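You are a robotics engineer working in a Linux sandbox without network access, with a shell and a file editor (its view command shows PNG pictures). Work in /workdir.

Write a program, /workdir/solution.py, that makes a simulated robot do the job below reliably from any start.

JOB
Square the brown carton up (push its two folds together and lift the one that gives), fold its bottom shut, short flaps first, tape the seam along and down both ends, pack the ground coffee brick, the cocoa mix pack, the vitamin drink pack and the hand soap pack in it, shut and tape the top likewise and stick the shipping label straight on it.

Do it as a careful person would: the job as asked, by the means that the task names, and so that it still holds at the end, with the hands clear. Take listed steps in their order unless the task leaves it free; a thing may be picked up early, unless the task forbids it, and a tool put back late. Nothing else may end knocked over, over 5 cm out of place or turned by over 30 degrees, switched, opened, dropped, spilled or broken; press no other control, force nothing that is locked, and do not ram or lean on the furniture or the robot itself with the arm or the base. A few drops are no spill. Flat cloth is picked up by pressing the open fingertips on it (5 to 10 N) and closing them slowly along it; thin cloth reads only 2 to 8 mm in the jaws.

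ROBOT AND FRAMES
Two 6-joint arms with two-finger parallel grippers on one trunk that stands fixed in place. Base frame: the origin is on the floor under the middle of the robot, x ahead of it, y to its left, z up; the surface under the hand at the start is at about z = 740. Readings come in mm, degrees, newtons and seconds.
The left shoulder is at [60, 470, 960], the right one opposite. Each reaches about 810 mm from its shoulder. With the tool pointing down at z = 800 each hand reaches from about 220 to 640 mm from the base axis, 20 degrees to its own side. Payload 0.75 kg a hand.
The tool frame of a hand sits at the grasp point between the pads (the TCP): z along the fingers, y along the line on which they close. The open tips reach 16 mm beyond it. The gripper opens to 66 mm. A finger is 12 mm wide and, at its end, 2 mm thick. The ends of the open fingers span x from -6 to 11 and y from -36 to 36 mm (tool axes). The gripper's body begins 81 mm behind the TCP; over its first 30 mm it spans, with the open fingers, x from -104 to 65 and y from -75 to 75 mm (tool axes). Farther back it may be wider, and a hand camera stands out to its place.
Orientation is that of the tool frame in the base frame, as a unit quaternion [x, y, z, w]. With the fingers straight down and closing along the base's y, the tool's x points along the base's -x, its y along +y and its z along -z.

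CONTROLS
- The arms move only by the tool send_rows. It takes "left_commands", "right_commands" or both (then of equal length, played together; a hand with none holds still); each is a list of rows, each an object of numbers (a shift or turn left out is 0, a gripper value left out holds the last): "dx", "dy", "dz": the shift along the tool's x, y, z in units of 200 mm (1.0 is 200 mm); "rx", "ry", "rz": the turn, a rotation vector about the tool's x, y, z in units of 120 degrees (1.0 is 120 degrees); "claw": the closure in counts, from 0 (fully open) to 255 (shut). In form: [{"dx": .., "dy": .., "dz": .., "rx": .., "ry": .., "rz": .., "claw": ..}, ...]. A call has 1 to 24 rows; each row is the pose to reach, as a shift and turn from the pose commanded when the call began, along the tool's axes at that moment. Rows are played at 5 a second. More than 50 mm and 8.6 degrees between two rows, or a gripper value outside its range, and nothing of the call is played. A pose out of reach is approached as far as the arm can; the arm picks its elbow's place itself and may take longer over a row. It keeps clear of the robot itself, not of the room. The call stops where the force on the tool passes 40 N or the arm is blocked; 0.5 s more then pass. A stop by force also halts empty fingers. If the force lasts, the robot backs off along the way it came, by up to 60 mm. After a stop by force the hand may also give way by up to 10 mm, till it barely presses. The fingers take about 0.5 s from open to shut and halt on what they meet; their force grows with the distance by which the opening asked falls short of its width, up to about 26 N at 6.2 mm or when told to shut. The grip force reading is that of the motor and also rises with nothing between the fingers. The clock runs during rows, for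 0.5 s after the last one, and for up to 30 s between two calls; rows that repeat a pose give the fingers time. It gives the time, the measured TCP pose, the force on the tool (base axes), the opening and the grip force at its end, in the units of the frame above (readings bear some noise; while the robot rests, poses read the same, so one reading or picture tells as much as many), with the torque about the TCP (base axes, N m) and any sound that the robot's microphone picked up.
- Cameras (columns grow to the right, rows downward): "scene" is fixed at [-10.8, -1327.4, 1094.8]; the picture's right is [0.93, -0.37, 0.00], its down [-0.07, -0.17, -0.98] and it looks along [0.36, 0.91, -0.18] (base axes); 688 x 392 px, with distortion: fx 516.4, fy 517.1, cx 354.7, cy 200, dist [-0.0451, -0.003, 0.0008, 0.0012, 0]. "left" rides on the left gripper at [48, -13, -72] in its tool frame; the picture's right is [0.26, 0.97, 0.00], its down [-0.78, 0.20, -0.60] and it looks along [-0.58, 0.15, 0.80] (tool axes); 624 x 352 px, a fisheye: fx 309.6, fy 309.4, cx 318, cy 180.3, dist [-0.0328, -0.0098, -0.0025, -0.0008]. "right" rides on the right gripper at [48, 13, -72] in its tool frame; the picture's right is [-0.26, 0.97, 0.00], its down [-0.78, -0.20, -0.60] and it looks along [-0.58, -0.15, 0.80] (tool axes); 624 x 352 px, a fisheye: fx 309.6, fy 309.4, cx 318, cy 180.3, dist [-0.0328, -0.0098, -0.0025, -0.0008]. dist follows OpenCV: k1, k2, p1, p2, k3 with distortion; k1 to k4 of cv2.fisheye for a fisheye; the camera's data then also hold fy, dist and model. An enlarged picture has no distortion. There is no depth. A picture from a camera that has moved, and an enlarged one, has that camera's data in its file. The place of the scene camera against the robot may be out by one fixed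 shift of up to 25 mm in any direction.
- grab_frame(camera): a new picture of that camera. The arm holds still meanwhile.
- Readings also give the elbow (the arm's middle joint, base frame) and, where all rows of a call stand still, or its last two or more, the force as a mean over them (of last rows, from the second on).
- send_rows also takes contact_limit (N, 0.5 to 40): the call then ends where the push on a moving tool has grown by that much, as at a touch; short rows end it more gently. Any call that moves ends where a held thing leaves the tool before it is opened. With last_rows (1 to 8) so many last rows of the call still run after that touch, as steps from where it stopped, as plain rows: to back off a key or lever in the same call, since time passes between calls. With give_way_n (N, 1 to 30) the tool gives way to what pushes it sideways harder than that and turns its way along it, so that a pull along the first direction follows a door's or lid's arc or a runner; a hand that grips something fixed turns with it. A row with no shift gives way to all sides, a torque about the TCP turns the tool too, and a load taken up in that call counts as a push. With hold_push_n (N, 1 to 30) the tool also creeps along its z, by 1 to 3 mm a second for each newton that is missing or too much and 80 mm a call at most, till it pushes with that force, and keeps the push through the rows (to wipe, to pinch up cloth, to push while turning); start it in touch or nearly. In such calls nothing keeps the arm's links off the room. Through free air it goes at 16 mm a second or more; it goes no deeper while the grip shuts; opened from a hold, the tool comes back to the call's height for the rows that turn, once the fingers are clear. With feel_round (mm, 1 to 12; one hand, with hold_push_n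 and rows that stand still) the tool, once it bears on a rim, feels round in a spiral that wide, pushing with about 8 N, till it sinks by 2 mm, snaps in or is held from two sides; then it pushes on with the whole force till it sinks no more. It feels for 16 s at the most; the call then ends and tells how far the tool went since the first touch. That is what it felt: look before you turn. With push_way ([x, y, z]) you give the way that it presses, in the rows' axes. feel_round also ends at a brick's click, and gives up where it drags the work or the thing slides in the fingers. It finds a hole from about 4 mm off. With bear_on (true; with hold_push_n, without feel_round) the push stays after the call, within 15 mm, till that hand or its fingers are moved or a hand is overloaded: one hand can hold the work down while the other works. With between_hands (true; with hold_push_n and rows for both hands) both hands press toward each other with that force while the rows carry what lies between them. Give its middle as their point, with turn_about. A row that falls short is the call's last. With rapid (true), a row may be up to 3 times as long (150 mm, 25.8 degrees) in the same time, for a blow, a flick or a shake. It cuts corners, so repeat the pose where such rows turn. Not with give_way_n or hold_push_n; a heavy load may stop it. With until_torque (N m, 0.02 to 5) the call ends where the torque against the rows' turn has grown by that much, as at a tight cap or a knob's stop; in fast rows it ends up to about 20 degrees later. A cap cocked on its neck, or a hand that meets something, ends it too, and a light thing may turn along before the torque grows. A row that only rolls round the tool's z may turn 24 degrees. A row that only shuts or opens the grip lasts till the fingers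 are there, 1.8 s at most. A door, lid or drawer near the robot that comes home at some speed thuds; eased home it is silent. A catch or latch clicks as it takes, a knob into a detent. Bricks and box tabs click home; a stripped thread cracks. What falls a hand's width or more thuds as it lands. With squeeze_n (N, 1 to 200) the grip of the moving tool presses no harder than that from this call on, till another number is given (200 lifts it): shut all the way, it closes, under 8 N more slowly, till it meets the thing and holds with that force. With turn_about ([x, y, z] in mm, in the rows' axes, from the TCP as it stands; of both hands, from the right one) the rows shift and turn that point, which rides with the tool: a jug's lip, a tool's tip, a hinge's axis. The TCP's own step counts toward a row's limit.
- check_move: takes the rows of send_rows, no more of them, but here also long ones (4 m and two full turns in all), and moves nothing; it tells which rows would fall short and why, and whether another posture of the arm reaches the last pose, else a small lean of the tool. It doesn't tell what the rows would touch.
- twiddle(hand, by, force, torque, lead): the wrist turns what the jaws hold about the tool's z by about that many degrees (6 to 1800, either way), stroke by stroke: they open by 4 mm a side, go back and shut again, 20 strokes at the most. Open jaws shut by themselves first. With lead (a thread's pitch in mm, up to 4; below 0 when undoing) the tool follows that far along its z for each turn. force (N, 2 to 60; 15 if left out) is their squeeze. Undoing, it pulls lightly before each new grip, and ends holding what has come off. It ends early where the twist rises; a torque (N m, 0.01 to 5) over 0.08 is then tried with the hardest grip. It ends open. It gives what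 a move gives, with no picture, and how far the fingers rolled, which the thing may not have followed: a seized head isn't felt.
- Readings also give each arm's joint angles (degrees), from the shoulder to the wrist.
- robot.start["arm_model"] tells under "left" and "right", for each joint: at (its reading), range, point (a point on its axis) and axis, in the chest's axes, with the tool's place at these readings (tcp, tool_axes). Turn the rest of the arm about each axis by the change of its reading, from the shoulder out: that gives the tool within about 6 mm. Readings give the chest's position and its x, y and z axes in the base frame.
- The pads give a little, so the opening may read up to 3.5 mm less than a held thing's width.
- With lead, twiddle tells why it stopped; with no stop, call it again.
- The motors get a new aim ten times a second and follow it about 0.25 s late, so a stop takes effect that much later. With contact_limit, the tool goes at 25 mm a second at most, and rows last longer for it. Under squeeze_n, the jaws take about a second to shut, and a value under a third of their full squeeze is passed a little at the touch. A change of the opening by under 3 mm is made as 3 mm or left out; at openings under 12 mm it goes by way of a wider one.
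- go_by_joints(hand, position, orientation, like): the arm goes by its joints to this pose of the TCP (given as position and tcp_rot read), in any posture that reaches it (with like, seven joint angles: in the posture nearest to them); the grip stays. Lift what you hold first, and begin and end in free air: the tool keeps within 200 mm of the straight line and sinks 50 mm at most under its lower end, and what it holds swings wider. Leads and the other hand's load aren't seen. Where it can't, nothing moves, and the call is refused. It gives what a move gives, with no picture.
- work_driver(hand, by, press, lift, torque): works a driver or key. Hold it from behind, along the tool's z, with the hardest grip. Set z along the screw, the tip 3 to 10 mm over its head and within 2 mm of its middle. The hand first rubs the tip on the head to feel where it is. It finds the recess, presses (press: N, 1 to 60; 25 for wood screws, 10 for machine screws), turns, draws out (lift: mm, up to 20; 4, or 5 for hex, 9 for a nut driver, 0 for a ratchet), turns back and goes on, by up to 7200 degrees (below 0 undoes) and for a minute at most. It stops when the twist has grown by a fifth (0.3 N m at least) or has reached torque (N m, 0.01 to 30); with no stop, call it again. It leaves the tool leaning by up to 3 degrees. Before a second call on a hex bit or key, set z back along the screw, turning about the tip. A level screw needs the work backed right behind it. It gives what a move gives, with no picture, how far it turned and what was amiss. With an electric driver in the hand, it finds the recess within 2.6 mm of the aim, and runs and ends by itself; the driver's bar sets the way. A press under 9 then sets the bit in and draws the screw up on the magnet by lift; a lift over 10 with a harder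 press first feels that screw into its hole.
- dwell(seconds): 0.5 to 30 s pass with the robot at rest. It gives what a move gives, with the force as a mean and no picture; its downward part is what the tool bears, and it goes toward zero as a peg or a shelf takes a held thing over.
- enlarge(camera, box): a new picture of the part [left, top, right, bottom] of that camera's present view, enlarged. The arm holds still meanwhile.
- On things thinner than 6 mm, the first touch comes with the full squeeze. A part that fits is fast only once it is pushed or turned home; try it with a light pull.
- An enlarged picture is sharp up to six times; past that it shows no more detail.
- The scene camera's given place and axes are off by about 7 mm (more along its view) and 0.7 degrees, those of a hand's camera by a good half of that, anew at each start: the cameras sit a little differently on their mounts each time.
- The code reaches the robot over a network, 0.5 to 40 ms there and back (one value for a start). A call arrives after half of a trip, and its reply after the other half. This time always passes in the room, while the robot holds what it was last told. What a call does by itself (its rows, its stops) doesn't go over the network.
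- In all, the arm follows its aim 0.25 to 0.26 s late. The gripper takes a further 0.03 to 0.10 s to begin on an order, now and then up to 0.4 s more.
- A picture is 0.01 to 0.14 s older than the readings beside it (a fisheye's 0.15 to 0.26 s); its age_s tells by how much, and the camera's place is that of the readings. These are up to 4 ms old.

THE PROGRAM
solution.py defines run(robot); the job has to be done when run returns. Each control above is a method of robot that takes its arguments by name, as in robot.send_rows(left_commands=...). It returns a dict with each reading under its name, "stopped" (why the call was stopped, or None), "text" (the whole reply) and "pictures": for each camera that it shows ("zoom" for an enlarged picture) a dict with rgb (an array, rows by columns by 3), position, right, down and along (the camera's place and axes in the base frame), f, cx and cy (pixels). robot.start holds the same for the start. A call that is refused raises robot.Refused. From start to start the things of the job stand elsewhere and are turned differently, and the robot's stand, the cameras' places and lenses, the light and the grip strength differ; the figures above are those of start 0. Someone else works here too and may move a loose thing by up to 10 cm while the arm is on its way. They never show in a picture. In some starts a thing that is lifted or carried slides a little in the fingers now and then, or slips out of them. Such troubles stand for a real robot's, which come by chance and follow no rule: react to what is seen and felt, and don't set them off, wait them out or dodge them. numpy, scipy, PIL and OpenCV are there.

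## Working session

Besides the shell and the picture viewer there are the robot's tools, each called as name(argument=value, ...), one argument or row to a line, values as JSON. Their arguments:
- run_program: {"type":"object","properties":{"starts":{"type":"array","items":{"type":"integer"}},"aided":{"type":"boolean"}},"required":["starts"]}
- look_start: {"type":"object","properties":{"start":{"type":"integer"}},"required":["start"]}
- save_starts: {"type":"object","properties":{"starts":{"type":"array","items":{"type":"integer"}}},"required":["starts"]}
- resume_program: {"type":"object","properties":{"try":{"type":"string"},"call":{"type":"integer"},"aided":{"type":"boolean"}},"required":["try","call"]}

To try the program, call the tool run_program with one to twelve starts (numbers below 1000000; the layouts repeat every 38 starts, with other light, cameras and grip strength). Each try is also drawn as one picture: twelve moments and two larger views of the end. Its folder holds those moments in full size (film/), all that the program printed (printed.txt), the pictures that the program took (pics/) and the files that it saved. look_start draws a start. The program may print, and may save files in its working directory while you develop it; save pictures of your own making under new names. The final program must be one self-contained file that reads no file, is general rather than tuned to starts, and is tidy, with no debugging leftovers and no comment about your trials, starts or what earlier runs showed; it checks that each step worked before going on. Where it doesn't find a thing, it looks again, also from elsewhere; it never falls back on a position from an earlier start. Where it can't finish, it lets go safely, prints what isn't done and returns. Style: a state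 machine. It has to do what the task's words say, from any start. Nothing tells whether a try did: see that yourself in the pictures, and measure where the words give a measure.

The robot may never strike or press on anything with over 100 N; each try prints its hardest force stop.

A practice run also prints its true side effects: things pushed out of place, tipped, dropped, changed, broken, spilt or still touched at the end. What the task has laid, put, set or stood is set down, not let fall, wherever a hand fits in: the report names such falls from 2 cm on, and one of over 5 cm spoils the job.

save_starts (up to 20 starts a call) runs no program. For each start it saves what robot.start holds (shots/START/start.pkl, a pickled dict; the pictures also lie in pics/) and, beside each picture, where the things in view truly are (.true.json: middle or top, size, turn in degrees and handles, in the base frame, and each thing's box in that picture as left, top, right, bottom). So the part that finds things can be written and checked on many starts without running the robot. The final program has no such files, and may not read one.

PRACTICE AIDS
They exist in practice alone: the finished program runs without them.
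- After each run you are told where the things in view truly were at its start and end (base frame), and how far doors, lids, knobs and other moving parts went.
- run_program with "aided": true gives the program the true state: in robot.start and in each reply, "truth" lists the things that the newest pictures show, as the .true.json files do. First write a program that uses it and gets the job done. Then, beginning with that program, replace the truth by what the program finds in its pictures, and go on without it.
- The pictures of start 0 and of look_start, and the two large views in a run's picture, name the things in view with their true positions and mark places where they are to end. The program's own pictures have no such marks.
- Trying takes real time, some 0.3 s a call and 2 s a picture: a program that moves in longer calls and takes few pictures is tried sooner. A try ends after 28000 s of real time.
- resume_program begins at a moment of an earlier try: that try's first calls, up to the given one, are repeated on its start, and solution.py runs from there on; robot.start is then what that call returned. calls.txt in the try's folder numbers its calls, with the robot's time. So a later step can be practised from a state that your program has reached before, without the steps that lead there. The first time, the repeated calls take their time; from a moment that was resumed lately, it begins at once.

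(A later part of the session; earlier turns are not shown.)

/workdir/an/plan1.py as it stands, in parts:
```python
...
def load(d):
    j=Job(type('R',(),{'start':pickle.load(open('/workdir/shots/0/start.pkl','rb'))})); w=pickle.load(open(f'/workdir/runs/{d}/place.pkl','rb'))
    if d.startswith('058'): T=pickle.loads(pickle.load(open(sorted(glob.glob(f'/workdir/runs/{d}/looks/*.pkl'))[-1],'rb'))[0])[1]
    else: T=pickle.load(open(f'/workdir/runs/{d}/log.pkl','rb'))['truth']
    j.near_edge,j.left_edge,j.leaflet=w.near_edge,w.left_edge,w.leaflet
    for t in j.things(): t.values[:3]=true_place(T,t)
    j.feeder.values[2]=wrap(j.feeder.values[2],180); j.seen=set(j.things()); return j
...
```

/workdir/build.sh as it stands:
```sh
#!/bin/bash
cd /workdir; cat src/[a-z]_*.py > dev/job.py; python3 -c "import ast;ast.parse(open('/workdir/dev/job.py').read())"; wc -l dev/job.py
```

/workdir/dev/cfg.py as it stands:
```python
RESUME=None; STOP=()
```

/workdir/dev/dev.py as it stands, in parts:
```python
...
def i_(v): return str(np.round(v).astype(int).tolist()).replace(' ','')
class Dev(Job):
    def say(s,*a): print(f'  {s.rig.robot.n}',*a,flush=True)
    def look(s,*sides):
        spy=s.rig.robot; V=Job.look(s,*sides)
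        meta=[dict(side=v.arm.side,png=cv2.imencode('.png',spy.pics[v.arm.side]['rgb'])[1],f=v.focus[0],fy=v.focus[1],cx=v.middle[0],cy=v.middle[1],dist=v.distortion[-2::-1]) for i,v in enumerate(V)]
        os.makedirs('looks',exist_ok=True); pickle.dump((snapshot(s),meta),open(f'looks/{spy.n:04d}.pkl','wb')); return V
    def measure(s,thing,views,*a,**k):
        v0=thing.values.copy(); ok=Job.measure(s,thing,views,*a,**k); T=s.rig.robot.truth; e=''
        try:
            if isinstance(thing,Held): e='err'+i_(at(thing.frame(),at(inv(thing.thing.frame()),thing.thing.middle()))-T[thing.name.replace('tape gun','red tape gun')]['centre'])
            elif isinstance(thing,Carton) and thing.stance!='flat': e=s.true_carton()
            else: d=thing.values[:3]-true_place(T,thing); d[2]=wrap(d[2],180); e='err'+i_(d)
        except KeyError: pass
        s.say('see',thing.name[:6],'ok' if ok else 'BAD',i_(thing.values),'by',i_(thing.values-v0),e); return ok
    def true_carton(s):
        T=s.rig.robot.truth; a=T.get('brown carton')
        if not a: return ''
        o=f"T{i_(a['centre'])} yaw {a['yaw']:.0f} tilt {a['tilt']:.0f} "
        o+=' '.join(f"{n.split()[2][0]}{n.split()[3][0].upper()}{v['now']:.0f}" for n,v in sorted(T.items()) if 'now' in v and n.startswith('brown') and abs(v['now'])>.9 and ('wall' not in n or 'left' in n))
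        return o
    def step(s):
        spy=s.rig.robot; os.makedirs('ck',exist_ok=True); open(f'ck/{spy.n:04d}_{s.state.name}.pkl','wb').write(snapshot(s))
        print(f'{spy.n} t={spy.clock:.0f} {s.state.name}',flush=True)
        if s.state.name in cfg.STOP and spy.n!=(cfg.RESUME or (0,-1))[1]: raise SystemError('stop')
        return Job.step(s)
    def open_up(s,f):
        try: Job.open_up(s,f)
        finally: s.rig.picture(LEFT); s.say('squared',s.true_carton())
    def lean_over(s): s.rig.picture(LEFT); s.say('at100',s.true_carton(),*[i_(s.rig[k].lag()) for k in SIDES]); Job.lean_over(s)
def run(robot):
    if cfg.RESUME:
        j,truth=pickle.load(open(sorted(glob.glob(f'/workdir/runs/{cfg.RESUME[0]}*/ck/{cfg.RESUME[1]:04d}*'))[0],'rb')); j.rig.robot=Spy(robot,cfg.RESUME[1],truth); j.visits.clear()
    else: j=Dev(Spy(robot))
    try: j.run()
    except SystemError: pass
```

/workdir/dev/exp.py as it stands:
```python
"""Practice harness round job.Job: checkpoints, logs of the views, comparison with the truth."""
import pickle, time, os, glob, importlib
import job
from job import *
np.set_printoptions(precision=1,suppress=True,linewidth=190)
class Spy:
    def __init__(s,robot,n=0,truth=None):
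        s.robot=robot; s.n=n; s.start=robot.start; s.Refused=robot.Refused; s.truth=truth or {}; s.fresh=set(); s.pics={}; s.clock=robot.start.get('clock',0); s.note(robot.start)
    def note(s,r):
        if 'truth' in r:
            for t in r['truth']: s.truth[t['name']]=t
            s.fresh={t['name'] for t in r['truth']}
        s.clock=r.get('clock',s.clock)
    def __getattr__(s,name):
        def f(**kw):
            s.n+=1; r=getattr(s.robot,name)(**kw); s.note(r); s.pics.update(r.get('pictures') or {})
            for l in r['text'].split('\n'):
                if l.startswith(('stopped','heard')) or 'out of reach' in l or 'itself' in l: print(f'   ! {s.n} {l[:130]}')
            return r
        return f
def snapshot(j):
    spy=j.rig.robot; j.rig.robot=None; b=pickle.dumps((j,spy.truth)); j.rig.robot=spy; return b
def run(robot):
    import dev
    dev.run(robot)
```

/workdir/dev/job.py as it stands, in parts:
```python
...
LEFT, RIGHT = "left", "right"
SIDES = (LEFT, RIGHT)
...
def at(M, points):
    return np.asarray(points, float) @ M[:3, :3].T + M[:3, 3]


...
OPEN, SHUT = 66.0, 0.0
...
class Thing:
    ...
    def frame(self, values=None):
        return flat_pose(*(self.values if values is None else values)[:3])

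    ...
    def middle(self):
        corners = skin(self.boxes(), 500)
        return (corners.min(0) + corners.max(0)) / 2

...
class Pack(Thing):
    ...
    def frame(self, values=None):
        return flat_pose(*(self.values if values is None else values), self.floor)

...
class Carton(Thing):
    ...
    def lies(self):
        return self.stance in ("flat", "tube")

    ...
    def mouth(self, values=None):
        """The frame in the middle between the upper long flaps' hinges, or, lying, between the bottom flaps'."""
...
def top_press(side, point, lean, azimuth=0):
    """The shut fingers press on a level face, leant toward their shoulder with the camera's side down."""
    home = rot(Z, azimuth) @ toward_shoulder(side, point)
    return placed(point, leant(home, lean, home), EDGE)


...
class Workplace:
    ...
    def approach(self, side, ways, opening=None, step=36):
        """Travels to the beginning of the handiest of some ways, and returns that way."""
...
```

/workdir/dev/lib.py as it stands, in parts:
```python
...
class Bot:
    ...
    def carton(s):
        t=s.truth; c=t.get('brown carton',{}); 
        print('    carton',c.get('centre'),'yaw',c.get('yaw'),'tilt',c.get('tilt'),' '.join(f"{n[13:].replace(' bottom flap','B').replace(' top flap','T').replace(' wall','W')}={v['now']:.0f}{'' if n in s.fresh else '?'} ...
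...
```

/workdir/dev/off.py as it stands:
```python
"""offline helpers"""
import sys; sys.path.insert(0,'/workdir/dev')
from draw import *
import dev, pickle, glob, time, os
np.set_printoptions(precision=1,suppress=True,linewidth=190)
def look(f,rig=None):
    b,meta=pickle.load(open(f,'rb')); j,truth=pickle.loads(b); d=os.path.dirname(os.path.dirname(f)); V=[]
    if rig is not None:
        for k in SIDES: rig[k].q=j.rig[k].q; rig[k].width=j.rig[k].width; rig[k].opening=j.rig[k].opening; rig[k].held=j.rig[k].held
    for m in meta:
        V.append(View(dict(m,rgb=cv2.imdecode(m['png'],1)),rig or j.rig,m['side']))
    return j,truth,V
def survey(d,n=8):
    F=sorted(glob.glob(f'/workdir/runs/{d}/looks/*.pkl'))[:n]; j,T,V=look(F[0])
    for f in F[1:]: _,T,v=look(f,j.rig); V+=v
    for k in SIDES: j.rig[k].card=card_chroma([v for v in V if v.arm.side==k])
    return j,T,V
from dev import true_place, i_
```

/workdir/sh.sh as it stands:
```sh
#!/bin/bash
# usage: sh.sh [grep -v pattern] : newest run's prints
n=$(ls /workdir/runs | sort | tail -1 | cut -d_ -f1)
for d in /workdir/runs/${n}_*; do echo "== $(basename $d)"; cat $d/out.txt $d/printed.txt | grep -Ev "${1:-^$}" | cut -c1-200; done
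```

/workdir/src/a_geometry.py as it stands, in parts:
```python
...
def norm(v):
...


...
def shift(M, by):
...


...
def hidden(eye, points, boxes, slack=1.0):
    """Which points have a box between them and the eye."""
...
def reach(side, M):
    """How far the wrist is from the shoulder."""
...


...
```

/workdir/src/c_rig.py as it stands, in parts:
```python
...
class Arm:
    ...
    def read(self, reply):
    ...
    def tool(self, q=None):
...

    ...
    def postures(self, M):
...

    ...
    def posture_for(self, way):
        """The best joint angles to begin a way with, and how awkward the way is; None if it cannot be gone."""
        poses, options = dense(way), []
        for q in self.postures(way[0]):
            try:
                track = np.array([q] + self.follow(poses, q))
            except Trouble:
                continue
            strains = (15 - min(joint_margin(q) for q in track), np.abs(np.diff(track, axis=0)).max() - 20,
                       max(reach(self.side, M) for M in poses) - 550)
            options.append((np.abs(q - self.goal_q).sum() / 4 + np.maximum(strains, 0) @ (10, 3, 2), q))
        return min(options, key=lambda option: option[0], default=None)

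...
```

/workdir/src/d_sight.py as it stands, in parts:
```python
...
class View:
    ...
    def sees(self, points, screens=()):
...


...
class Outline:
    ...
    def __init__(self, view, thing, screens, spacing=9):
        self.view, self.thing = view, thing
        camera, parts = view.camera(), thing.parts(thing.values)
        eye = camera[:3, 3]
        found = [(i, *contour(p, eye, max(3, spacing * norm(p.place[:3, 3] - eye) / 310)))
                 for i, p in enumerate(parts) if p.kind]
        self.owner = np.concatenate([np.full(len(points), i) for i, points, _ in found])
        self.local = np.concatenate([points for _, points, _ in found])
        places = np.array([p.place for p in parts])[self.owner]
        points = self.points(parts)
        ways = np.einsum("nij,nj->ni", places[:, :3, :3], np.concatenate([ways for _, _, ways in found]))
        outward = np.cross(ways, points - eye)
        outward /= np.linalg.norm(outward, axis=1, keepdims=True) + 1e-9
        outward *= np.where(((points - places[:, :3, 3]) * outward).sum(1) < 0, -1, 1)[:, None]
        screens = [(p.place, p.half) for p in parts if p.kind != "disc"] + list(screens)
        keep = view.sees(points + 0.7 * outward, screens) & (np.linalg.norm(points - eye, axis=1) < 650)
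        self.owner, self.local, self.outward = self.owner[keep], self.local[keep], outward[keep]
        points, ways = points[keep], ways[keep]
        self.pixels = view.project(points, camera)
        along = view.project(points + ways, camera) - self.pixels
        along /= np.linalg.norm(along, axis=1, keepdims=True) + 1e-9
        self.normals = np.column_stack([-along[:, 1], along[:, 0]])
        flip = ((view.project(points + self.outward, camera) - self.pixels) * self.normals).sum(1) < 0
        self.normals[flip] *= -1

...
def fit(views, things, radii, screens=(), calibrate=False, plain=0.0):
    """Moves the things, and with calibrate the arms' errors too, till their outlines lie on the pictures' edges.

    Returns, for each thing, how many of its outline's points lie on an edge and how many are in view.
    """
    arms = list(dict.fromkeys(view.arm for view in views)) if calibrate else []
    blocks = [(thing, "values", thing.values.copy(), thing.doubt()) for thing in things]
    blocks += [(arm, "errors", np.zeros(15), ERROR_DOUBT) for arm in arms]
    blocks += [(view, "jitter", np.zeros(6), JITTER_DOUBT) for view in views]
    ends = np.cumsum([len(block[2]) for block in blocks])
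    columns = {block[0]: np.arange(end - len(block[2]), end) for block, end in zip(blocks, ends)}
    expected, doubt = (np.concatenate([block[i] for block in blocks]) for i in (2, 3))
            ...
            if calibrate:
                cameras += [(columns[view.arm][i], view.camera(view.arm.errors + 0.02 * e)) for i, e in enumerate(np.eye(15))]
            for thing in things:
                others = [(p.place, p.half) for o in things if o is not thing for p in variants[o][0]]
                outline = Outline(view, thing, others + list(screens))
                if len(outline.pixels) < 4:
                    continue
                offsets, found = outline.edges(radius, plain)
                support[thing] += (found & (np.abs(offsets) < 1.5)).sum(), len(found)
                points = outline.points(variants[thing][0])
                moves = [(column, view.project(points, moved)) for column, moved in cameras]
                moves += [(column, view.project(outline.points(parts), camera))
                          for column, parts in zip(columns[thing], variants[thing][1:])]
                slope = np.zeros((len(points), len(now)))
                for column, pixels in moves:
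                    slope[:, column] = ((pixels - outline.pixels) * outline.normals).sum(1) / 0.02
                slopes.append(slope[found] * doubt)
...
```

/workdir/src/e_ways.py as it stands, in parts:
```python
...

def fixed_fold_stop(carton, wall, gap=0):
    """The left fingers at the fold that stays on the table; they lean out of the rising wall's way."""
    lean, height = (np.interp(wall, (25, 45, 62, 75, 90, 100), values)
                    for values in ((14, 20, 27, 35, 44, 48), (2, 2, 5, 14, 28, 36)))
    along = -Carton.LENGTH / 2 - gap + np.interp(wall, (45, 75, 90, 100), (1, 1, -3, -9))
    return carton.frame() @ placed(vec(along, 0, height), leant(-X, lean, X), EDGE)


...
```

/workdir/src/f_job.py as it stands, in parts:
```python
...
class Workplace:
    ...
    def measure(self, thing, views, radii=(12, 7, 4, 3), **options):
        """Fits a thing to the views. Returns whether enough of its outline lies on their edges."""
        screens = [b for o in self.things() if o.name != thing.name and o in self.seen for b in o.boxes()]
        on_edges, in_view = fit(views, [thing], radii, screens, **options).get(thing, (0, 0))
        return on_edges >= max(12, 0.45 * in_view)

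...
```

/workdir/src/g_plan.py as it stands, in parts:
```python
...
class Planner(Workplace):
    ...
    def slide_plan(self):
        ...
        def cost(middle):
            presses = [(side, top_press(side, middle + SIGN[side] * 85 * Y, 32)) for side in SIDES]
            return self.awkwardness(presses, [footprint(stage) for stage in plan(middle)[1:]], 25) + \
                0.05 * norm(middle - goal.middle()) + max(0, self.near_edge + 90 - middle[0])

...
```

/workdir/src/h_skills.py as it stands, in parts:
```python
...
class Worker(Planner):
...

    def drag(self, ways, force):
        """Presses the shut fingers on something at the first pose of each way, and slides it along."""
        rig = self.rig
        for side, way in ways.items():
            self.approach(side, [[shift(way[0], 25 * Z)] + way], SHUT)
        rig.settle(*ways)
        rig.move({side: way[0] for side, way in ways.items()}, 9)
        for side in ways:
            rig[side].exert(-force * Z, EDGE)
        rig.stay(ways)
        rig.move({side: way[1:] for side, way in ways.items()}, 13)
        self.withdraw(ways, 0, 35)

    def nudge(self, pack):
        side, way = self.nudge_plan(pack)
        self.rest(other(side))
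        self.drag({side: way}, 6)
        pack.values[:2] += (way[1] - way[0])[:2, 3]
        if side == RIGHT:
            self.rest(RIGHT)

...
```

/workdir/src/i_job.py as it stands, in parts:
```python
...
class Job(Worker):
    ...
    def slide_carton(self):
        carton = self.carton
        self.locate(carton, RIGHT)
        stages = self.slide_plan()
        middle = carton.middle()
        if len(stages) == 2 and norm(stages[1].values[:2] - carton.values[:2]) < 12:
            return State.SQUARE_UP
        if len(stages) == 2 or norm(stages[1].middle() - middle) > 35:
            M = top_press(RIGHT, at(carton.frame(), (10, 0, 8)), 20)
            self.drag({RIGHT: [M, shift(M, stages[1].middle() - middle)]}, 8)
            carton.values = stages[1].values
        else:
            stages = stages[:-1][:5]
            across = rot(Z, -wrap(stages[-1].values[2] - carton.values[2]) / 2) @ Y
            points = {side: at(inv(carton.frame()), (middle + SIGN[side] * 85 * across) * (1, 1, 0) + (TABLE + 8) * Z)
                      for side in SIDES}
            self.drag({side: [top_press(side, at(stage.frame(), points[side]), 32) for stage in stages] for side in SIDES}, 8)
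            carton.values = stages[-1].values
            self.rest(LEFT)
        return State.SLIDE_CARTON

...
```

```bash
cd /workdir; ./sh.sh 'MAKE_ROOM' | cut -c1-130 | grep -v '^  File\|^    '
```

```text
== 059_start0
0 t=0 LOOK_ROUND
  39 see tape g ok [584,-644,10] by [0,-3,0] err[-4,7,0]
  43 see cocoa  ok [329,157,119] by [-1,0,0] err[-11,5,0]
  54 see cocoa  ok [1,-1,1,1,-1,1] by [1,-1,1,1,-1,1] err[-12,6,-1]
  62 see hand s ok [302,44,36] by [3,2,0] err[-6,6,1]
  70 see hand s ok [3,0,1,0,0,1] by [3,0,1,0,0,1] err[-11,5,0]
  80 see ground ok [350,-78,0] by [2,0,-1] err[-7,4,0]
  93 see ground ok [1,-1,0,0,0,0] by [1,-1,0,0,0,0] err[-10,5,0]
  110 see vitami ok [349,49,90] by [0,0,0] err[-9,5,0]
  113 see vitami ok [349,49,90] by [0,0,0] err[-9,5,0]
  125 see vitami ok [-1,0,2,0,-2,0] by [-1,0,2,0,-2,0] err[-10,4,0]
132 t=200 SLIDE_CARTON
  135 see carton BAD [413,-230,-90,2,0,0,0,0] by [-2,1,0,0,0,0,0,0] err[-7,5,0]
  138 see carton BAD [412,-230,-90,2,0,0,0,0] by [1,1,0,0,0,0,0,0] err[-8,5,0]
  141 see carton BAD [413,-230,-90,2,0,0,0,0] by [1,2,0,0,0,0,0,0] err[-7,5,0]
  144 see carton BAD [412,-230,-90,2,0,0,0,0] by [-2,-1,0,0,0,0,0,0] err[-8,5,0]
  147 see carton BAD [412,-230,-90,2,0,0,0,0] by [-1,1,0,0,0,0,0,0] err[-8,5,0]
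  150 see carton BAD [412,-230,-90,2,0,0,0,0] by [-26,1,5,0,0,0,0,0] err[-8,5,0]
back (most recent call last):
job.Trouble: the carton is not to be seen

== 059_start13
0 t=0 LOOK_ROUND
  39 see tape g ok [687,-498,12] by [-1,2,2] err[2,4,0]
  43 see ground ok [336,24,3] by [0,0,0] err[-2,1,1]
  52 see ground ok [-2,1,-1,0,1,0] by [-2,1,-1,0,1,0] err[-2,4,-3]
  62 see cocoa  ok [319,153,25] by [0,-1,0] err[-3,1,0]
  72 see cocoa  ok [0,0,0,1,0,0] by [0,0,0,1,0,0] err[-3,2,-1]
80 t=136 SLIDE_CARTON
  83 see carton BAD [380,-201,23,2,0,0,0,0] by [-9,-4,3,0,0,0,0,0] err[0,2,0]
  86 see carton BAD [380,-201,24,2,0,0,0,0] by [-3,3,-1,0,0,0,0,0] err[0,2,1]
  89 see carton BAD [381,-201,24,2,0,0,0,0] by [-3,0,-1,0,0,0,0,0] err[1,2,1]
  92 see carton BAD [381,-201,24,2,0,0,0,0] by [3,4,-1,0,0,0,0,0] err[1,2,1]
  95 see carton BAD [380,-201,24,2,0,0,0,0] by [-2,3,-1,0,0,0,0,0] err[0,2,1]
  98 see carton BAD [381,-201,24,2,0,0,0,0] by [-4,2,-1,0,0,0,0,0] err[1,2,1]
back (most recent call last):
job.Trouble: the carton is not to be seen

== 059_start2
0 t=0 LOOK_ROUND
  39 see tape g ok [520,-780,354] by [6,12,4] err[-2,4,1]
  43 see cocoa  ok [331,98,101] by [0,1,0] err[0,2,0]
  52 see cocoa  ok [0,0,1,1,-1,1] by [0,0,1,1,-1,1] err[-1,2,-1]
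  60 see hand s ok [452,100,78] by [-1,-1,0] err[-2,1,0]
  70 see hand s ok [2,0,2,0,0,0] by [2,0,2,0,0,0] err[-1,3,-1]
  79 see ground ok [334,-88,156] by [-1,2,0] err[-2,3,0]
  89 see ground ok [-1,0,2,0,-1,1] by [-1,0,2,0,-1,1] err[0,2,0]
  106 see vitami ok [373,11,85] by [2,0,0] err[-1,2,1]
  109 see vitami ok [373,12,85] by [0,1,0] err[-1,3,1]
  120 see vitami ok [0,0,3,0,0,0] by [0,0,3,0,0,0] err[0,3,-3]
127 t=212 SLIDE_CARTON
  130 see carton BAD [405,-325,-102,2,0,0,0,0] by [-2,3,-2,0,0,0,0,0] err[-1,1,0]
  133 see carton BAD [405,-325,-102,2,0,0,0,0] by [3,3,-2,0,0,0,0,0] err[-1,1,0]
  136 see carton BAD [405,-324,-102,2,0,0,0,0] by [3,1,-2,0,0,0,0,0] err[-1,2,0]
  139 see carton BAD [404,-325,-102,2,0,0,0,0] by [-9,6,3,0,0,0,0,0] err[-2,1,0]
  142 see carton BAD [404,-325,-102,2,0,0,0,0] by [5,3,-2,0,0,0,0,0] err[-2,1,0]
  145 see carton BAD [404,-325,-102,2,0,0,0,0] by [-14,4,3,0,0,0,0,0] err[-2,1,0]
back (most recent call last):
job.Trouble: the carton is not to be seen

== 059_start4
0 t=0 LOOK_ROUND
  39 see tape g ok [583,-505,14] by [1,-2,-1] err[-1,-1,-1]
  43 see vitami ok [327,225,149] by [1,-2,0] err[0,-2,0]
  53 see vitami ok [2,-1,1,1,-2,2] by [2,-1,1,1,-2,2] err[-1,-3,-3]
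  61 see hand s ok [417,123,174] by [0,-1,0] err[0,-1,0]
  71 see hand s ok [0,0,1,0,0,0] by [0,0,1,0,0,0] err[0,-2,-2]
  81 see ground ok [341,26,161] by [0,0,0] err[-1,-1,0]
  93 see ground ok [0,0,1,0,-1,0] by [0,0,1,0,-1,0] err[0,-1,-1]
  108 see cocoa  ok [293,129,91] by [1,-2,-4] err[0,-1,-1]
  111 see cocoa  ok [292,130,92] by [0,0,1] err[-1,0,0]
  121 see cocoa  ok [0,0,1,0,-1,0] by [0,0,1,0,-1,0] err[0,-1,-1]
126 t=203 SLIDE_CARTON
  129 see carton BAD [327,-158,-72,2,0,0,0,0] by [-8,0,3,0,0,0,0,0] err[-1,0,0]
  132 see carton BAD [327,-159,-72,2,0,0,0,0] by [4,1,-2,0,0,0,0,0] err[-1,-1,0]
  135 see carton BAD [326,-158,-72,2,0,0,0,0] by [-3,0,3,0,0,0,0,0] err[-2,0,0]
  138 see carton BAD [326,-159,-72,2,0,0,0,0] by [3,6,-2,0,0,0,0,0] err[-2,-1,0]
  141 see carton BAD [326,-159,-72,2,0,0,0,0] by [5,-2,-2,0,0,0,0,0] err[-2,-1,0]
  144 see carton BAD [327,-159,-72,2,0,0,0,0] by [-11,2,3,0,0,0,0,0] err[-1,-1,0]
back (most recent call last):
job.Trouble: the carton is not to be seen
```

```bash
cd /workdir; python3 - <<'E'
p='src/d_sight.py'; s=open(p).read()
s=s.replace('''        screens = [(p.place, p.half) for p in parts if p.kind != "disc"] + list(screens)
        keep = view.sees(points + 0.7 * outward, screens) & (np.linalg.norm(points - eye, axis=1) < 650)
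        self.owner, self.local, self.outward = self.owner[keep], self.local[keep], outward[keep]
        points, ways = points[keep], ways[keep]
''','''        own = [(p.place, p.half) for p in parts if p.kind != "disc"]
        keep = view.sees(points + 0.7 * outward, own + list(screens)) & (np.linalg.norm(points - eye, axis=1) < 650)
        self.owner, self.local, self.outward = self.owner[keep], self.local[keep], outward[keep]
        points, ways = points[keep], ways[keep]
        tinted = [(p.place, p.half) for p in parts if p.kind]
        self.outer = ~hidden(eye, eye + 9 * (points + 5 * self.outward - eye), tinted)
''')
s=s.replace("support[thing] += (found & (np.abs(offsets) < 1.5)).sum(), len(found)","support[thing] += (outline.outer & found & (np.abs(offsets) < 1.5)).sum(), outline.outer.sum()")
s=s.replace("how many of its outline's points lie on an edge","how many points of its silhouette lie on an edge")
open(p,'w').write(s)
p='dev/dev.py'; s=open(p).read()
s=s[:s.index("def run(robot):")]+'''def run(robot):
    if robot.start.get('clock',0)>0:
        for f in sorted(glob.glob('/workdir/runs/*/ck/*'),reverse=True):
            j,truth=pickle.load(open(f,'rb'))
            if all(norm(j.rig[k].reported[:3,3]-robot.start[k+'_position'])<.25 for k in SIDES) if 'left_position' in robot.start else f.split('/')[-1].startswith('%04d'%cfg.RESUME): break
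        else: raise Exception('no checkpoint')
        print('from',f); j.rig.robot=Spy(robot,int(f.split('/')[-1][:4]),truth); j.visits.clear()
    else: j=Dev(Spy(robot))
    j.first=j.rig.robot.n
    try: j.run()
    except SystemError: pass
'''
s=s.replace("spy.n!=(cfg.RESUME or (0,-1))[1]","spy.n!=s.first")
open(p,'w').write(s)
p='src/f_job.py'; s=open(p).read()
s=s.replace('''        return on_edges >= max''','''        self.support = on_edges, in_view #DEV
        return on_edges >= max''')
open(p,'w').write(s)
p='dev/dev.py'; s=open(p).read()
s=s.replace("'ok' if ok else 'BAD',","('' if ok else 'BAD ')+'%d/%d'%s.support,")
open(p,'w').write(s)
E
./build.sh
cat > sh.sh <<'E'
#!/bin/bash
# usage: sh.sh [number of runs] [grep -v pattern] : newest runs' prints
for n in $(ls /workdir/runs | cut -d_ -f1 | sort -u | tail -${1:-1}); do
for d in /workdir/runs/${n}_*; do echo "== $(basename $d)"; cat $d/out.txt $d/printed.txt | grep -Ev "${2:-^$}|^  File|^    [a-z^~]|^    +[~^]" | cut -c1-170; done; done
E
```

```text
1762 dev/job.py
```

resume_program(
  try="059_start13",
  call=80,
  aided=true,
)

```text
start 13: the program ran to its end; ended at 136 s after 0 calls; force stops 0; side effects: none; picture: runs/060_start13/film.png
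truly, at the start (base frame, mm): brown carton middle [380.0, -203.0, 742.0], turned 23.0 degrees; ground coffee brick middle [338.0, 23.0, 760.0], turned 2.0 degrees; brown carton inside top [398.0, -244.0, 818.0], turned 23.0 degrees; cocoa mix pack middle [322.0, 152.0, 758.0], turned -155.0 degrees; vitamin drink pack middle [494.0, 144.0, 755.0], turned 96.0 degrees; hand soap pack middle [437.0, 304.0, 755.0], turned -178.0 degrees; shipping label middle [603.0, 86.0, 815.0], turned -110.0 degrees; brown carton left wall middle [348.0, -216.0, 748.0], turned to 2.0 degrees (shut 90.0, open 0.0); brown carton left bottom flap middle [381.0, -295.0, 748.0], turned to 0.0 degrees (shut 90.0, open 0.0); brown carton front bottom flap middle [415.0, -285.0, 742.0], turned to 0.0 degrees (shut 90.0, open 0.0); brown carton left top flap middle [315.0, -138.0, 748.0], turned to 0.0 degrees (shut 90.0, open 0.0); brown carton back wall middle [518.0, -144.0, 751.0], turned to 178.0 degrees (shut 90.0, open 0.0); brown carton front top flap middle [346.0, -121.0, 742.0], turned to 0.0 degrees (shut 90.0, open 0.0); brown carton back bottom flap middle [553.0, -226.0, 751.0], turned to 0.0 degrees (shut 90.0, open 0.0); brown carton back top flap middle [484.0, -62.0, 751.0], turned to 0.0 degrees (shut 90.0, open 0.0); brown carton right bottom flap middle [584.0, -209.0, 744.0], turned to -0.0 degrees (shut 90.0, open 0.0)
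truly, at the end (base frame, mm): brown carton middle [380.0, -203.0, 742.0], turned 23.0 degrees; ground coffee brick middle [555.0, 326.0, 760.0], turned 0.0 degrees; brown carton inside top [398.0, -244.0, 818.0], turned 23.0 degrees; cocoa mix pack middle [316.0, 329.0, 758.0], turned -179.0 degrees; vitamin drink pack middle [494.0, 144.0, 755.0], turned 96.0 degrees; hand soap pack middle [437.0, 304.0, 755.0], turned -178.0 degrees; shipping label middle [603.0, 86.0, 815.0], turned -110.0 degrees; brown carton left bottom flap middle [381.0, -295.0, 748.0], turned to 0.0 degrees (shut 90.0, open 0.0); red tape gun middle [535.0, -482.0, 769.0], turned 12.0 degrees; brown carton front bottom flap middle [415.0, -285.0, 742.0], turned to 0.0 degrees (shut 90.0, open 0.0); brown carton left wall middle [348.0, -216.0, 748.0], turned to 2.0 degrees (shut 90.0, open 0.0); brown carton back bottom flap middle [553.0, -226.0, 751.0], turned to 0.0 degrees (shut 90.0, open 0.0); brown carton right bottom flap middle [584.0, -209.0, 744.0], turned to -0.0 degrees (shut 90.0, open 0.0); brown carton back wall middle [518.0, -144.0, 751.0], turned to 178.0 degrees (shut 90.0, open 0.0); brown carton left top flap middle [315.0, -138.0, 748.0], turned to 0.0 degrees (shut 90.0, open 0.0); brown carton front top flap middle [346.0, -121.0, 742.0], turned to 0.0 degrees (shut 90.0, open 0.0)
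truly, parts that move: brown carton left wall turns from 90 (shut) to 0 (open) degrees: 2 at the start, 2 to 2 on the way, 2 at the end; brown carton left bottom flap turns from 90 (shut) to 0 (open) degrees: 0 at the start, 0 to 0 on the way, 0 at the end; brown carton front bottom flap turns from 90 (shut) to 0 (open) degrees: 0 at the start, 0 to 0 on the way, 0 at the end; brown carton left top flap turns from 90 (shut) to 0 (open) degrees: 0 at the start, 0 to 0 on the way, 0 at the end; brown carton back wall turns from 90 (shut) to 0 (open) degrees: 178 at the start, 178 to 178 on the way, 178 at the end; brown carton front top flap turns from 90 (shut) to 0 (open) degrees: 0 at the start, 0 to 0 on the way, 0 at the end; brown carton back bottom flap turns from 90 (shut) to 0 (open) degrees: 0 at the start, 0 to 0 on the way, 0 at the end; brown carton back top flap turns from 90 (shut) to 0 (open) degrees: 0 at the start, 0 to 0 on the way, 0 at the end
```

```bash
cd /workdir; ./sh.sh
```

```text
== 060_start13
Traceback (most recent call last):
Exception: no checkpoint
```

```bash
cd /workdir; python3 - <<'E'
p='dev/dev.py'; s=open(p).read()
a=s.index("        for f in sorted(glob"); b=s.index("        print('from',f)")
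s=s[:a]+'''        def d(f):
            if abs(int(f.split('_t')[-1][:-4])-robot.start['clock'])>4: return 1e9
            j=pickle.load(open(f,'rb'))[0]; return round(sum(norm(j.rig[k].reported[:3,3]-robot.start[k+'_position']) for k in SIDES),1) if 'left_position' in robot.start else 0
        f=min(sorted(glob.glob('/workdir/runs/*/ck/*'),reverse=True),key=d); j,truth=pickle.load(open(f,'rb')); print(d(f),end=' ')
        if d(f)>8: raise Exception('no checkpoint')
'''+s[b:]
s=s.replace("{s.state.name}.pkl","{s.state.name}_t{spy.clock:.0f}.pkl")
open(p,'w').write(s)
import glob,os,re
for d in glob.glob('runs/059*'):
    for n,t,st in re.findall(r'^(\d+) t=(\d+) (\w+)',open(d+'/out.txt').read(),re.M):
        f=f'{d}/ck/{int(n):04d}_{st}.pkl'
        if os.path.exists(f): os.rename(f,f[:-4]+f'_t{t}.pkl')
E
ls runs/059_start13/ck; sed -n 78,82p runs/059_start13/calls.txt; tail -3 runs/060_start13/calls.txt
```

```text
0000_LOOK_ROUND_t0.pkl
0040_MAKE_ROOM_t83.pkl
0059_MAKE_ROOM_t109.pkl
0079_MAKE_ROOM_t133.pkl
0080_SLIDE_CARTON_t136.pkl
78 131.5 s send_rows
79 132.8 s send_rows
80 136.2 s send_rows
81 138.2 s send_rows
82 139.2 s dwell
78 131.5 s send_rows
79 132.8 s send_rows
80 136.2 s send_rows
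```

resume_program(
  try="059_start13",
  call=80,
  aided=true,
)

```text
start 13: the program ran to its end; ended at 202 s after 34 calls; force stops 0; side effects: wj carton back is still touched; wj carton left is still touched; picture: runs/061_start13/film.png
truly, at the start (base frame, mm): brown carton middle [380.0, -203.0, 742.0], turned 23.0 degrees; ground coffee brick middle [338.0, 23.0, 760.0], turned 2.0 degrees; brown carton inside top [398.0, -244.0, 818.0], turned 23.0 degrees; cocoa mix pack middle [322.0, 152.0, 758.0], turned -155.0 degrees; vitamin drink pack middle [494.0, 144.0, 755.0], turned 96.0 degrees; hand soap pack middle [437.0, 304.0, 755.0], turned -178.0 degrees; shipping label middle [603.0, 86.0, 815.0], turned -110.0 degrees; brown carton left wall middle [348.0, -216.0, 748.0], turned to 2.0 degrees (shut 90.0, open 0.0); brown carton left bottom flap middle [381.0, -295.0, 748.0], turned to 0.0 degrees (shut 90.0, open 0.0); brown carton front bottom flap middle [415.0, -285.0, 742.0], turned to 0.0 degrees (shut 90.0, open 0.0); brown carton left top flap middle [315.0, -138.0, 748.0], turned to 0.0 degrees (shut 90.0, open 0.0); brown carton back wall middle [518.0, -144.0, 751.0], turned to 178.0 degrees (shut 90.0, open 0.0); brown carton front top flap middle [346.0, -121.0, 742.0], turned to 0.0 degrees (shut 90.0, open 0.0); brown carton back bottom flap middle [553.0, -226.0, 751.0], turned to 0.0 degrees (shut 90.0, open 0.0); brown carton back top flap middle [484.0, -62.0, 751.0], turned to 0.0 degrees (shut 90.0, open 0.0); brown carton right bottom flap middle [584.0, -209.0, 744.0], turned to -0.0 degrees (shut 90.0, open 0.0)
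truly, at the end (base frame, mm): ground coffee brick middle [555.0, 326.0, 760.0], turned 0.0 degrees; brown carton inside top [354.0, -163.0, 819.0], turned -39.0 degrees; cocoa mix pack middle [316.0, 329.0, 758.0], turned -179.0 degrees; vitamin drink pack middle [494.0, 144.0, 755.0], turned 96.0 degrees; hand soap pack middle [437.0, 304.0, 755.0], turned -178.0 degrees; shipping label middle [603.0, 86.0, 815.0], turned -110.0 degrees; brown carton back bottom flap middle [442.0, -291.0, 750.0], turned to 0.3 degrees (shut 90.0, open 0.0); brown carton back wall middle [498.0, -222.0, 750.0], turned to 178.0 degrees (shut 90.0, open 0.0); brown carton front top flap middle [437.0, -59.0, 743.0], turned to 0.0 degrees (shut 90.0, open 0.0); brown carton right bottom flap middle [472.0, -310.0, 744.0], turned to 0.1 degrees (shut 90.0, open 0.0); brown carton left top flap middle [408.0, -40.0, 749.0], turned to 0.3 degrees (shut 90.0, open 0.0); brown carton left wall middle [354.0, -106.0, 749.0], turned to 2.0 degrees (shut 90.0, open 0.0); brown carton right wall middle [526.0, -244.0, 744.0], turned to 2.0 degrees (shut 90.0, open 0.0); brown carton front bottom flap middle [326.0, -197.0, 743.0], turned to 0.1 degrees (shut 90.0, open 0.0); brown carton left bottom flap middle [301.0, -172.0, 749.0], turned to 0.0 degrees (shut 90.0, open 0.0); brown carton back top flap middle [554.0, -153.0, 750.0], turned to 0.4 degrees (shut 90.0, open 0.0)
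truly, parts that move: brown carton left wall turns from 90 (shut) to 0 (open) degrees: 2 at the start, 2 to 2 on the way, 2 at the end; brown carton left bottom flap turns from 90 (shut) to 0 (open) degrees: 0 at the start, 0 to 0 on the way, 0 at the end; brown carton front bottom flap turns from 90 (shut) to 0 (open) degrees: 0 at the start, 0 to 0.1 on the way, 0.1 at the end; brown carton left top flap turns from 90 (shut) to 0 (open) degrees: 0 at the start, 0 to 0.4 on the way, 0.3 at the end; brown carton back wall turns from 90 (shut) to 0 (open) degrees: 178 at the start, 178 to 178 on the way, 178 at the end; brown carton front top flap turns from 90 (shut) to 0 (open) degrees: 0 at the start, 0 to 0.1 on the way, 0 at the end; brown carton back bottom flap turns from 90 (shut) to 0 (open) degrees: 0 at the start, 0 to 0.5 on the way, 0.3 at the end; brown carton back top flap turns from 90 (shut) to 0 (open) degrees: 0 at the start, 0 to 0.6 on the way, 0.4 at the end
```

```bash
cd /workdir; ./sh.sh
```

```text
== 061_start13
0.4 from /workdir/runs/059_start13/ck/0080_SLIDE_CARTON_t136.pkl
80 t=136 SLIDE_CARTON
  83 see carton 67/79 [380,-201,23,2,0,0,0,0] by [-9,-4,3,0,0,0,0,0] err[0,2,0]
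91 t=160 SLIDE_CARTON
  94 see carton 65/72 [365,-166,-7,2,0,0,0,0] by [-10,2,-2,0,0,0,0,0] err[0,1,1]
104 t=185 SLIDE_CARTON
  107 see carton 65/74 [381,-126,-40,2,0,0,0,0] by [-3,0,0,0,0,0,0,0] err[-1,1,0]
ir/dev/job.py", line 1755, in slide_carton
job.Trouble: the right arm meets a joint's limit at [ 458. -250.  767.]
```

```bash
cd /workdir; tail -12 runs/061_start13/out.txt | cut -c1-150; tail -8 runs/061_start13/calls.txt; cat > an/t1.py <<'E'
import sys; sys.path.insert(0,'/workdir/dev')
from off import *
j,T,V=look('/workdir/runs/061_start13/looks/0107.pkl'); print(j.rig[RIGHT].q)
M=top_press(RIGHT,vec(458,-250,748),32); print(j.rig[RIGHT].postures(M),reach(RIGHT,M))
E
python3 an/t1.py
```

```text
    self.drag({side: [top_press(side, at(stage.frame(), points[side]), 32) for stage in stages] for side in SIDES}, 8)
    ~~~~~~~~~^^^^^^^^^^^^^^^^^^^^^^^^^^^^^^^^^^^^^^^^^^^^^^^^^^^^^^^^^^^^^^^^^^^^^^^^^^^^^^^^^^^^^^^^^^^^^^^^^^^^^^^^^
  File "/workdir/dev/job.py", line 1590, in drag
    rig.move({side: way[1:] for side, way in ways.items()}, 13)
    ~~~~~~~~^^^^^^^^^^^^^^^^^^^^^^^^^^^^^^^^^^^^^^^^^^^^^^^^^^^
  File "/workdir/dev/job.py", line 756, in move
    legs = {side: self[side].follow(between(*ends[side], shares), tracks[side][-1]) for side in ways}
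                  ~~~~~~~~~~~~~~~~~^^^^^^^^^^^^^^^^^^^^^^^^^^^^^^^^^^^^^^^^^^^^^^^^
  File "/workdir/dev/job.py", line 583, in follow
    raise Trouble(f"the {self.side} arm meets a joint's limit at {M[:3, 3].round()}")
job.Trouble: the right arm meets a joint's limit at [ 458. -250.  767.]

107 187.4 s grab_frame
108 193.8 s send_rows
109 195.8 s send_rows
110 196.5 s send_rows
111 197.2 s send_rows
112 197.9 s send_rows
113 200.9 s send_rows
114 201.8 s send_rows
[ 29.2  -6.2 130.1  22.5  39.8 -16. ]
[array([  29. ,   28.4,  120.8, -173.1,    0.6,  170.2]), array([ 29. ,  28.4, 120.8,   6.9,  -0.5,  -9.8])] 350.3782660420968
```

```bash
cd /workdir; python3 - <<'E'
p='src/c_rig.py'; s=open(p).read()
s=s.replace('''                       max(reach(self.side, M) for M in poses) - 550)
            options.append((np.abs(q - self.goal_q).sum() / 4 + np.maximum(strains, 0) @ (10, 3, 2), q))''','''                       max(reach(self.side, M) for M in poses) - 550, 16 - np.abs(track[:, 4]).min())
            options.append((np.abs(q - self.goal_q).sum() / 4 + np.maximum(strains, 0) @ (10, 3, 2, 6), q))''')
open(p,'w').write(s)
p='src/h_skills.py'; s=open(p).read()
s=s.replace('''    def drag(self, ways, force):
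        """Presses the shut fingers on something at the first pose of each way, and slides it along."""
        rig = self.rig
        for side, way in ways.items():
            self.approach(side, [[shift(way[0], 25 * Z)] + way], SHUT)
''','''    def drag(self, options, force):
        """Presses the shut fingers on something and slides it along, each hand by the handiest of its ways."""
        rig = self.rig
        ways = {side: self.approach(side, [[shift(way[0], 25 * Z)] + way for way in options[side]], SHUT)[1:]
                for side in options}
''').replace("self.drag({side: way}, 6)","self.drag({side: [way]}, 6)")
open(p,'w').write(s)
p='src/e_ways.py'; s=open(p).read()
s=s.replace('''def fixed_fold_stop(''','''def drag_ways(side, points):
    return [[top_press(side, point, lean, azimuth) for point in points]
            for lean, azimuth in ((16, 0), (32, 0), (25, 40), (25, -40))]


def fixed_fold_stop(''')
open(p,'w').write(s)
p='src/i_job.py'; s=open(p).read()
s=s.replace('''            M = top_press(RIGHT, at(carton.frame(), (10, 0, 8)), 20)
            self.drag({RIGHT: [M, shift(M, stages[1].middle() - middle)]}, 8)''','''            self.drag({RIGHT: drag_ways(RIGHT, [at(stage.frame(), (10, 0, 8)) for stage in stages[:2]])}, 8)''')
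s=s.replace("self.drag({side: [top_press(side, at(stage.frame(), points[side]), 32) for stage in stages] for side in SIDES}, 8)","self.drag({side: drag_ways(side, [at(stage.frame(), points[side]) for stage in stages]) for side in SIDES}, 8)")
s=s.replace("stages = stages[:-1][:5]","stages = stages[:-1][:6]").replace("SIGN[side] * 85 * across","SIGN[side] * 95 * across")
open(p,'w').write(s)
p='src/g_plan.py'; s=open(p).read()
s=s.replace("SIGN[side] * 85 * Y","SIGN[side] * 95 * Y")
open(p,'w').write(s)
E
./build.sh
```

```text
1766 dev/job.py
```

resume_program(
  try="061_start13",
  call=104,
  aided=true,
)

```text
start 13: the program ran to its end; ended at 281 s after 63 calls; force stops 0; side effects: wj carton is still touched; wj carton right is still touched; picture: runs/062_start13/film.png
truly, at the start (base frame, mm): brown carton middle [380.0, -203.0, 742.0], turned 23.0 degrees; ground coffee brick middle [338.0, 23.0, 760.0], turned 2.0 degrees; brown carton inside top [398.0, -244.0, 818.0], turned 23.0 degrees; cocoa mix pack middle [322.0, 152.0, 758.0], turned -155.0 degrees; vitamin drink pack middle [494.0, 144.0, 755.0], turned 96.0 degrees; hand soap pack middle [437.0, 304.0, 755.0], turned -178.0 degrees; shipping label middle [603.0, 86.0, 815.0], turned -110.0 degrees; brown carton left wall middle [348.0, -216.0, 748.0], turned to 2.0 degrees (shut 90.0, open 0.0); brown carton left bottom flap middle [381.0, -295.0, 748.0], turned to 0.0 degrees (shut 90.0, open 0.0); brown carton front bottom flap middle [415.0, -285.0, 742.0], turned to 0.0 degrees (shut 90.0, open 0.0); brown carton left top flap middle [315.0, -138.0, 748.0], turned to 0.0 degrees (shut 90.0, open 0.0); brown carton back wall middle [518.0, -144.0, 751.0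], turned to 178.0 degrees (shut 90.0, open 0.0); brown carton front top flap middle [346.0, -121.0, 742.0], turned to 0.0 degrees (shut 90.0, open 0.0); brown carton back bottom flap middle [553.0, -226.0, 751.0], turned to 0.0 degrees (shut 90.0, open 0.0); brown carton back top flap middle [484.0, -62.0, 751.0], turned to 0.0 degrees (shut 90.0, open 0.0); brown carton right bottom flap middle [584.0, -209.0, 744.0], turned to -0.0 degrees (shut 90.0, open 0.0)
truly, at the end (base frame, mm): brown carton middle [347.0, -128.0, 745.0], turned -84.0 degrees; ground coffee brick middle [555.0, 326.0, 760.0], turned 0.0 degrees; brown carton inside top [303.0, -135.0, 821.0], turned -84.0 degrees; cocoa mix pack middle [316.0, 329.0, 758.0], turned -179.0 degrees; vitamin drink pack middle [494.0, 144.0, 755.0], turned 96.0 degrees; hand soap pack middle [437.0, 304.0, 755.0], turned -178.0 degrees; shipping label middle [603.0, 86.0, 815.0], turned -110.0 degrees; brown carton left wall middle [344.0, -93.0, 758.0], turned to 6.0 degrees (shut 90.0, open 0.0); brown carton right wall middle [365.0, -313.0, 748.0], turned to 6.0 degrees (shut 90.0, open 0.0); brown carton left bottom flap middle [259.0, -102.0, 757.0], turned to 0.0 degrees (shut 90.0, open 0.0); brown carton left top flap middle [428.0, -85.0, 757.0], turned to 0.2 degrees (shut 90.0, open 0.0); brown carton right bottom flap middle [281.0, -321.0, 748.0], turned to 0.0 degrees (shut 90.0, open 0.0); brown carton right top flap middle [450.0, -304.0, 748.0], turned to 0.0 degrees (shut 90.0, open 0.0); brown carton back wall middle [362.0, -277.0, 760.0], turned to 174.0 degrees (shut 90.0, open 0.0); brown carton front bottom flap middle [259.0, -137.0, 745.0], turned to 0.2 degrees (shut 90.0, open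 0.0); brown carton back bottom flap middle [273.0, -286.0, 760.0], turned to 0.3 degrees (shut 90.0, open 0.0)
truly, parts that move: brown carton left wall turns from 90 (shut) to 0 (open) degrees: 2 at the start, 2 to 8.3 on the way, 6 at the end; brown carton left bottom flap turns from 90 (shut) to 0 (open) degrees: 0 at the start, 0 to 0 on the way, 0 at the end; brown carton front bottom flap turns from 90 (shut) to 0 (open) degrees: 0 at the start, 0 to 0.2 on the way, 0.2 at the end; brown carton left top flap turns from 90 (shut) to 0 (open) degrees: 0 at the start, 0 to 0.4 on the way, 0.2 at the end; brown carton back wall turns from 90 (shut) to 0 (open) degrees: 178 at the start, 171.7 to 178 on the way, 174 at the end; brown carton front top flap turns from 90 (shut) to 0 (open) degrees: 0 at the start, 0 to 0.2 on the way, 0.2 at the end; brown carton back bottom flap turns from 90 (shut) to 0 (open) degrees: 0 at the start, 0 to 0.5 on the way, 0.3 at the end; brown carton back top flap turns from 90 (shut) to 0 (open) degrees: 0 at the start, 0 to 0.6 on the way, 0.3 at the end
```

```bash
cd /workdir; ./sh.sh
```

```text
== 062_start13
0.3 from /workdir/runs/061_start13/ck/0104_SLIDE_CARTON_t185.pkl
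104 t=185 SLIDE_CARTON
  107 see carton 62/73 [381,-126,-40,2,0,0,0,0] by [-2,0,0,0,0,0,0,0] err[-1,1,0]
117 t=208 SLIDE_CARTON
  120 see carton 69/69 [428,-98,-85,2,0,0,0,0] by [-1,2,0,0,0,0,0,0] err[-1,1,1]
127 t=221 SLIDE_CARTON
  130 see carton 66/79 [342,-126,-76,2,0,0,0,0] by [0,3,-1,0,0,0,0,0] err[0,1,1]
140 t=243 SLIDE_CARTON
  143 see carton 67/70 [380,-109,-86,2,0,0,0,0] by [2,3,-1,0,0,0,0,0] err[0,1,1]
148 t=253 SLIDE_CARTON
  151 see carton 66/75 [344,-127,-83,2,0,0,0,0] by [-1,6,-3,0,0,0,0,0] err[-1,2,1]
151 t=256 SQUARE_UP
  167 squared T[347,-128,745] yaw -84 tilt 2 lW6
run
job.Trouble: the carton did not open
```

```bash
cd /workdir; python3 - <<'E'
p='dev/dev.py'; s=open(p).read()
s=s.replace("    def step(s):\n","""    def trace(s,steps):
        spy=s.rig.robot
        if s.state.name not in cfg.TRACE: return
        if cfg.PICS:
            r=spy.enlarge(camera='scene',box=cfg.PICS); cv2.imwrite(f'v_{spy.n:04d}.png',r['pictures']['zoom']['rgb'][...,::-1])
        F=inv(s.carton.frame() if s.carton.lies() else s.carton.mouth()); o=''
        for k in steps: a=s.rig[k]; o+=f"{k[0]}{i_(at(F@a.tool(),END))} lag{i_(F[:3,:3]@a.lag())} F{i_(F[:3,:3]@a.force)} w{a.width:.0f} "
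        s.say(o,s.true_carton())
    def step(s):
        DevRig.job=s; s.rig.__class__=DevRig
""")
s=s.replace("class Dev(Job):","""class DevRig(Rig):
    def send(s,steps,options):
        try: Rig.send(s,steps,options)
        finally: DevRig.job.trace(steps)
class Dev(Job):""")
open(p,'w').write(s)
E
echo "STOP=(); TRACE=('SQUARE_UP',); PICS=None" > dev/cfg.py; cat sheet.py; python3 - <<'E'
from PIL import Image
import glob
f=sorted(glob.glob('/workdir/runs/062_start13/film/*')); print(f[-3:]); print(Image.open(f[-1]).size)
E
```

```text
import sys
from PIL import Image, ImageDraw
def sheet(fs,out,cols=3,scale=1.0,label=True):
    ims=[Image.open(f).convert('RGB') for f in fs]
    ims=[i.resize((int(i.width*scale),int(i.height*scale)),Image.LANCZOS) if scale!=1 else i for i in ims]
    w=max(i.width for i in ims);h=max(i.height for i in ims)
    rows=(len(ims)+cols-1)//cols
    S=Image.new('RGB',(w*cols,h*rows))
    for k,(i,f) in enumerate(zip(ims,fs)):
        if label: ImageDraw.Draw(i).text((3,3),'/'.join(f.split('/')[-3:]),fill=(0,255,0))
        S.paste(i,((k%cols)*w,(k//cols)*h))
    S.save(out)
if __name__=='__main__':
    sheet(sys.argv[4:],sys.argv[1],int(sys.argv[2]),float(sys.argv[3]))
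['/workdir/runs/062_start13/film/09_262s.png', '/workdir/runs/062_start13/film/10_276s.png', '/workdir/runs/062_start13/film/11_281s.png']
(640, 400)
```

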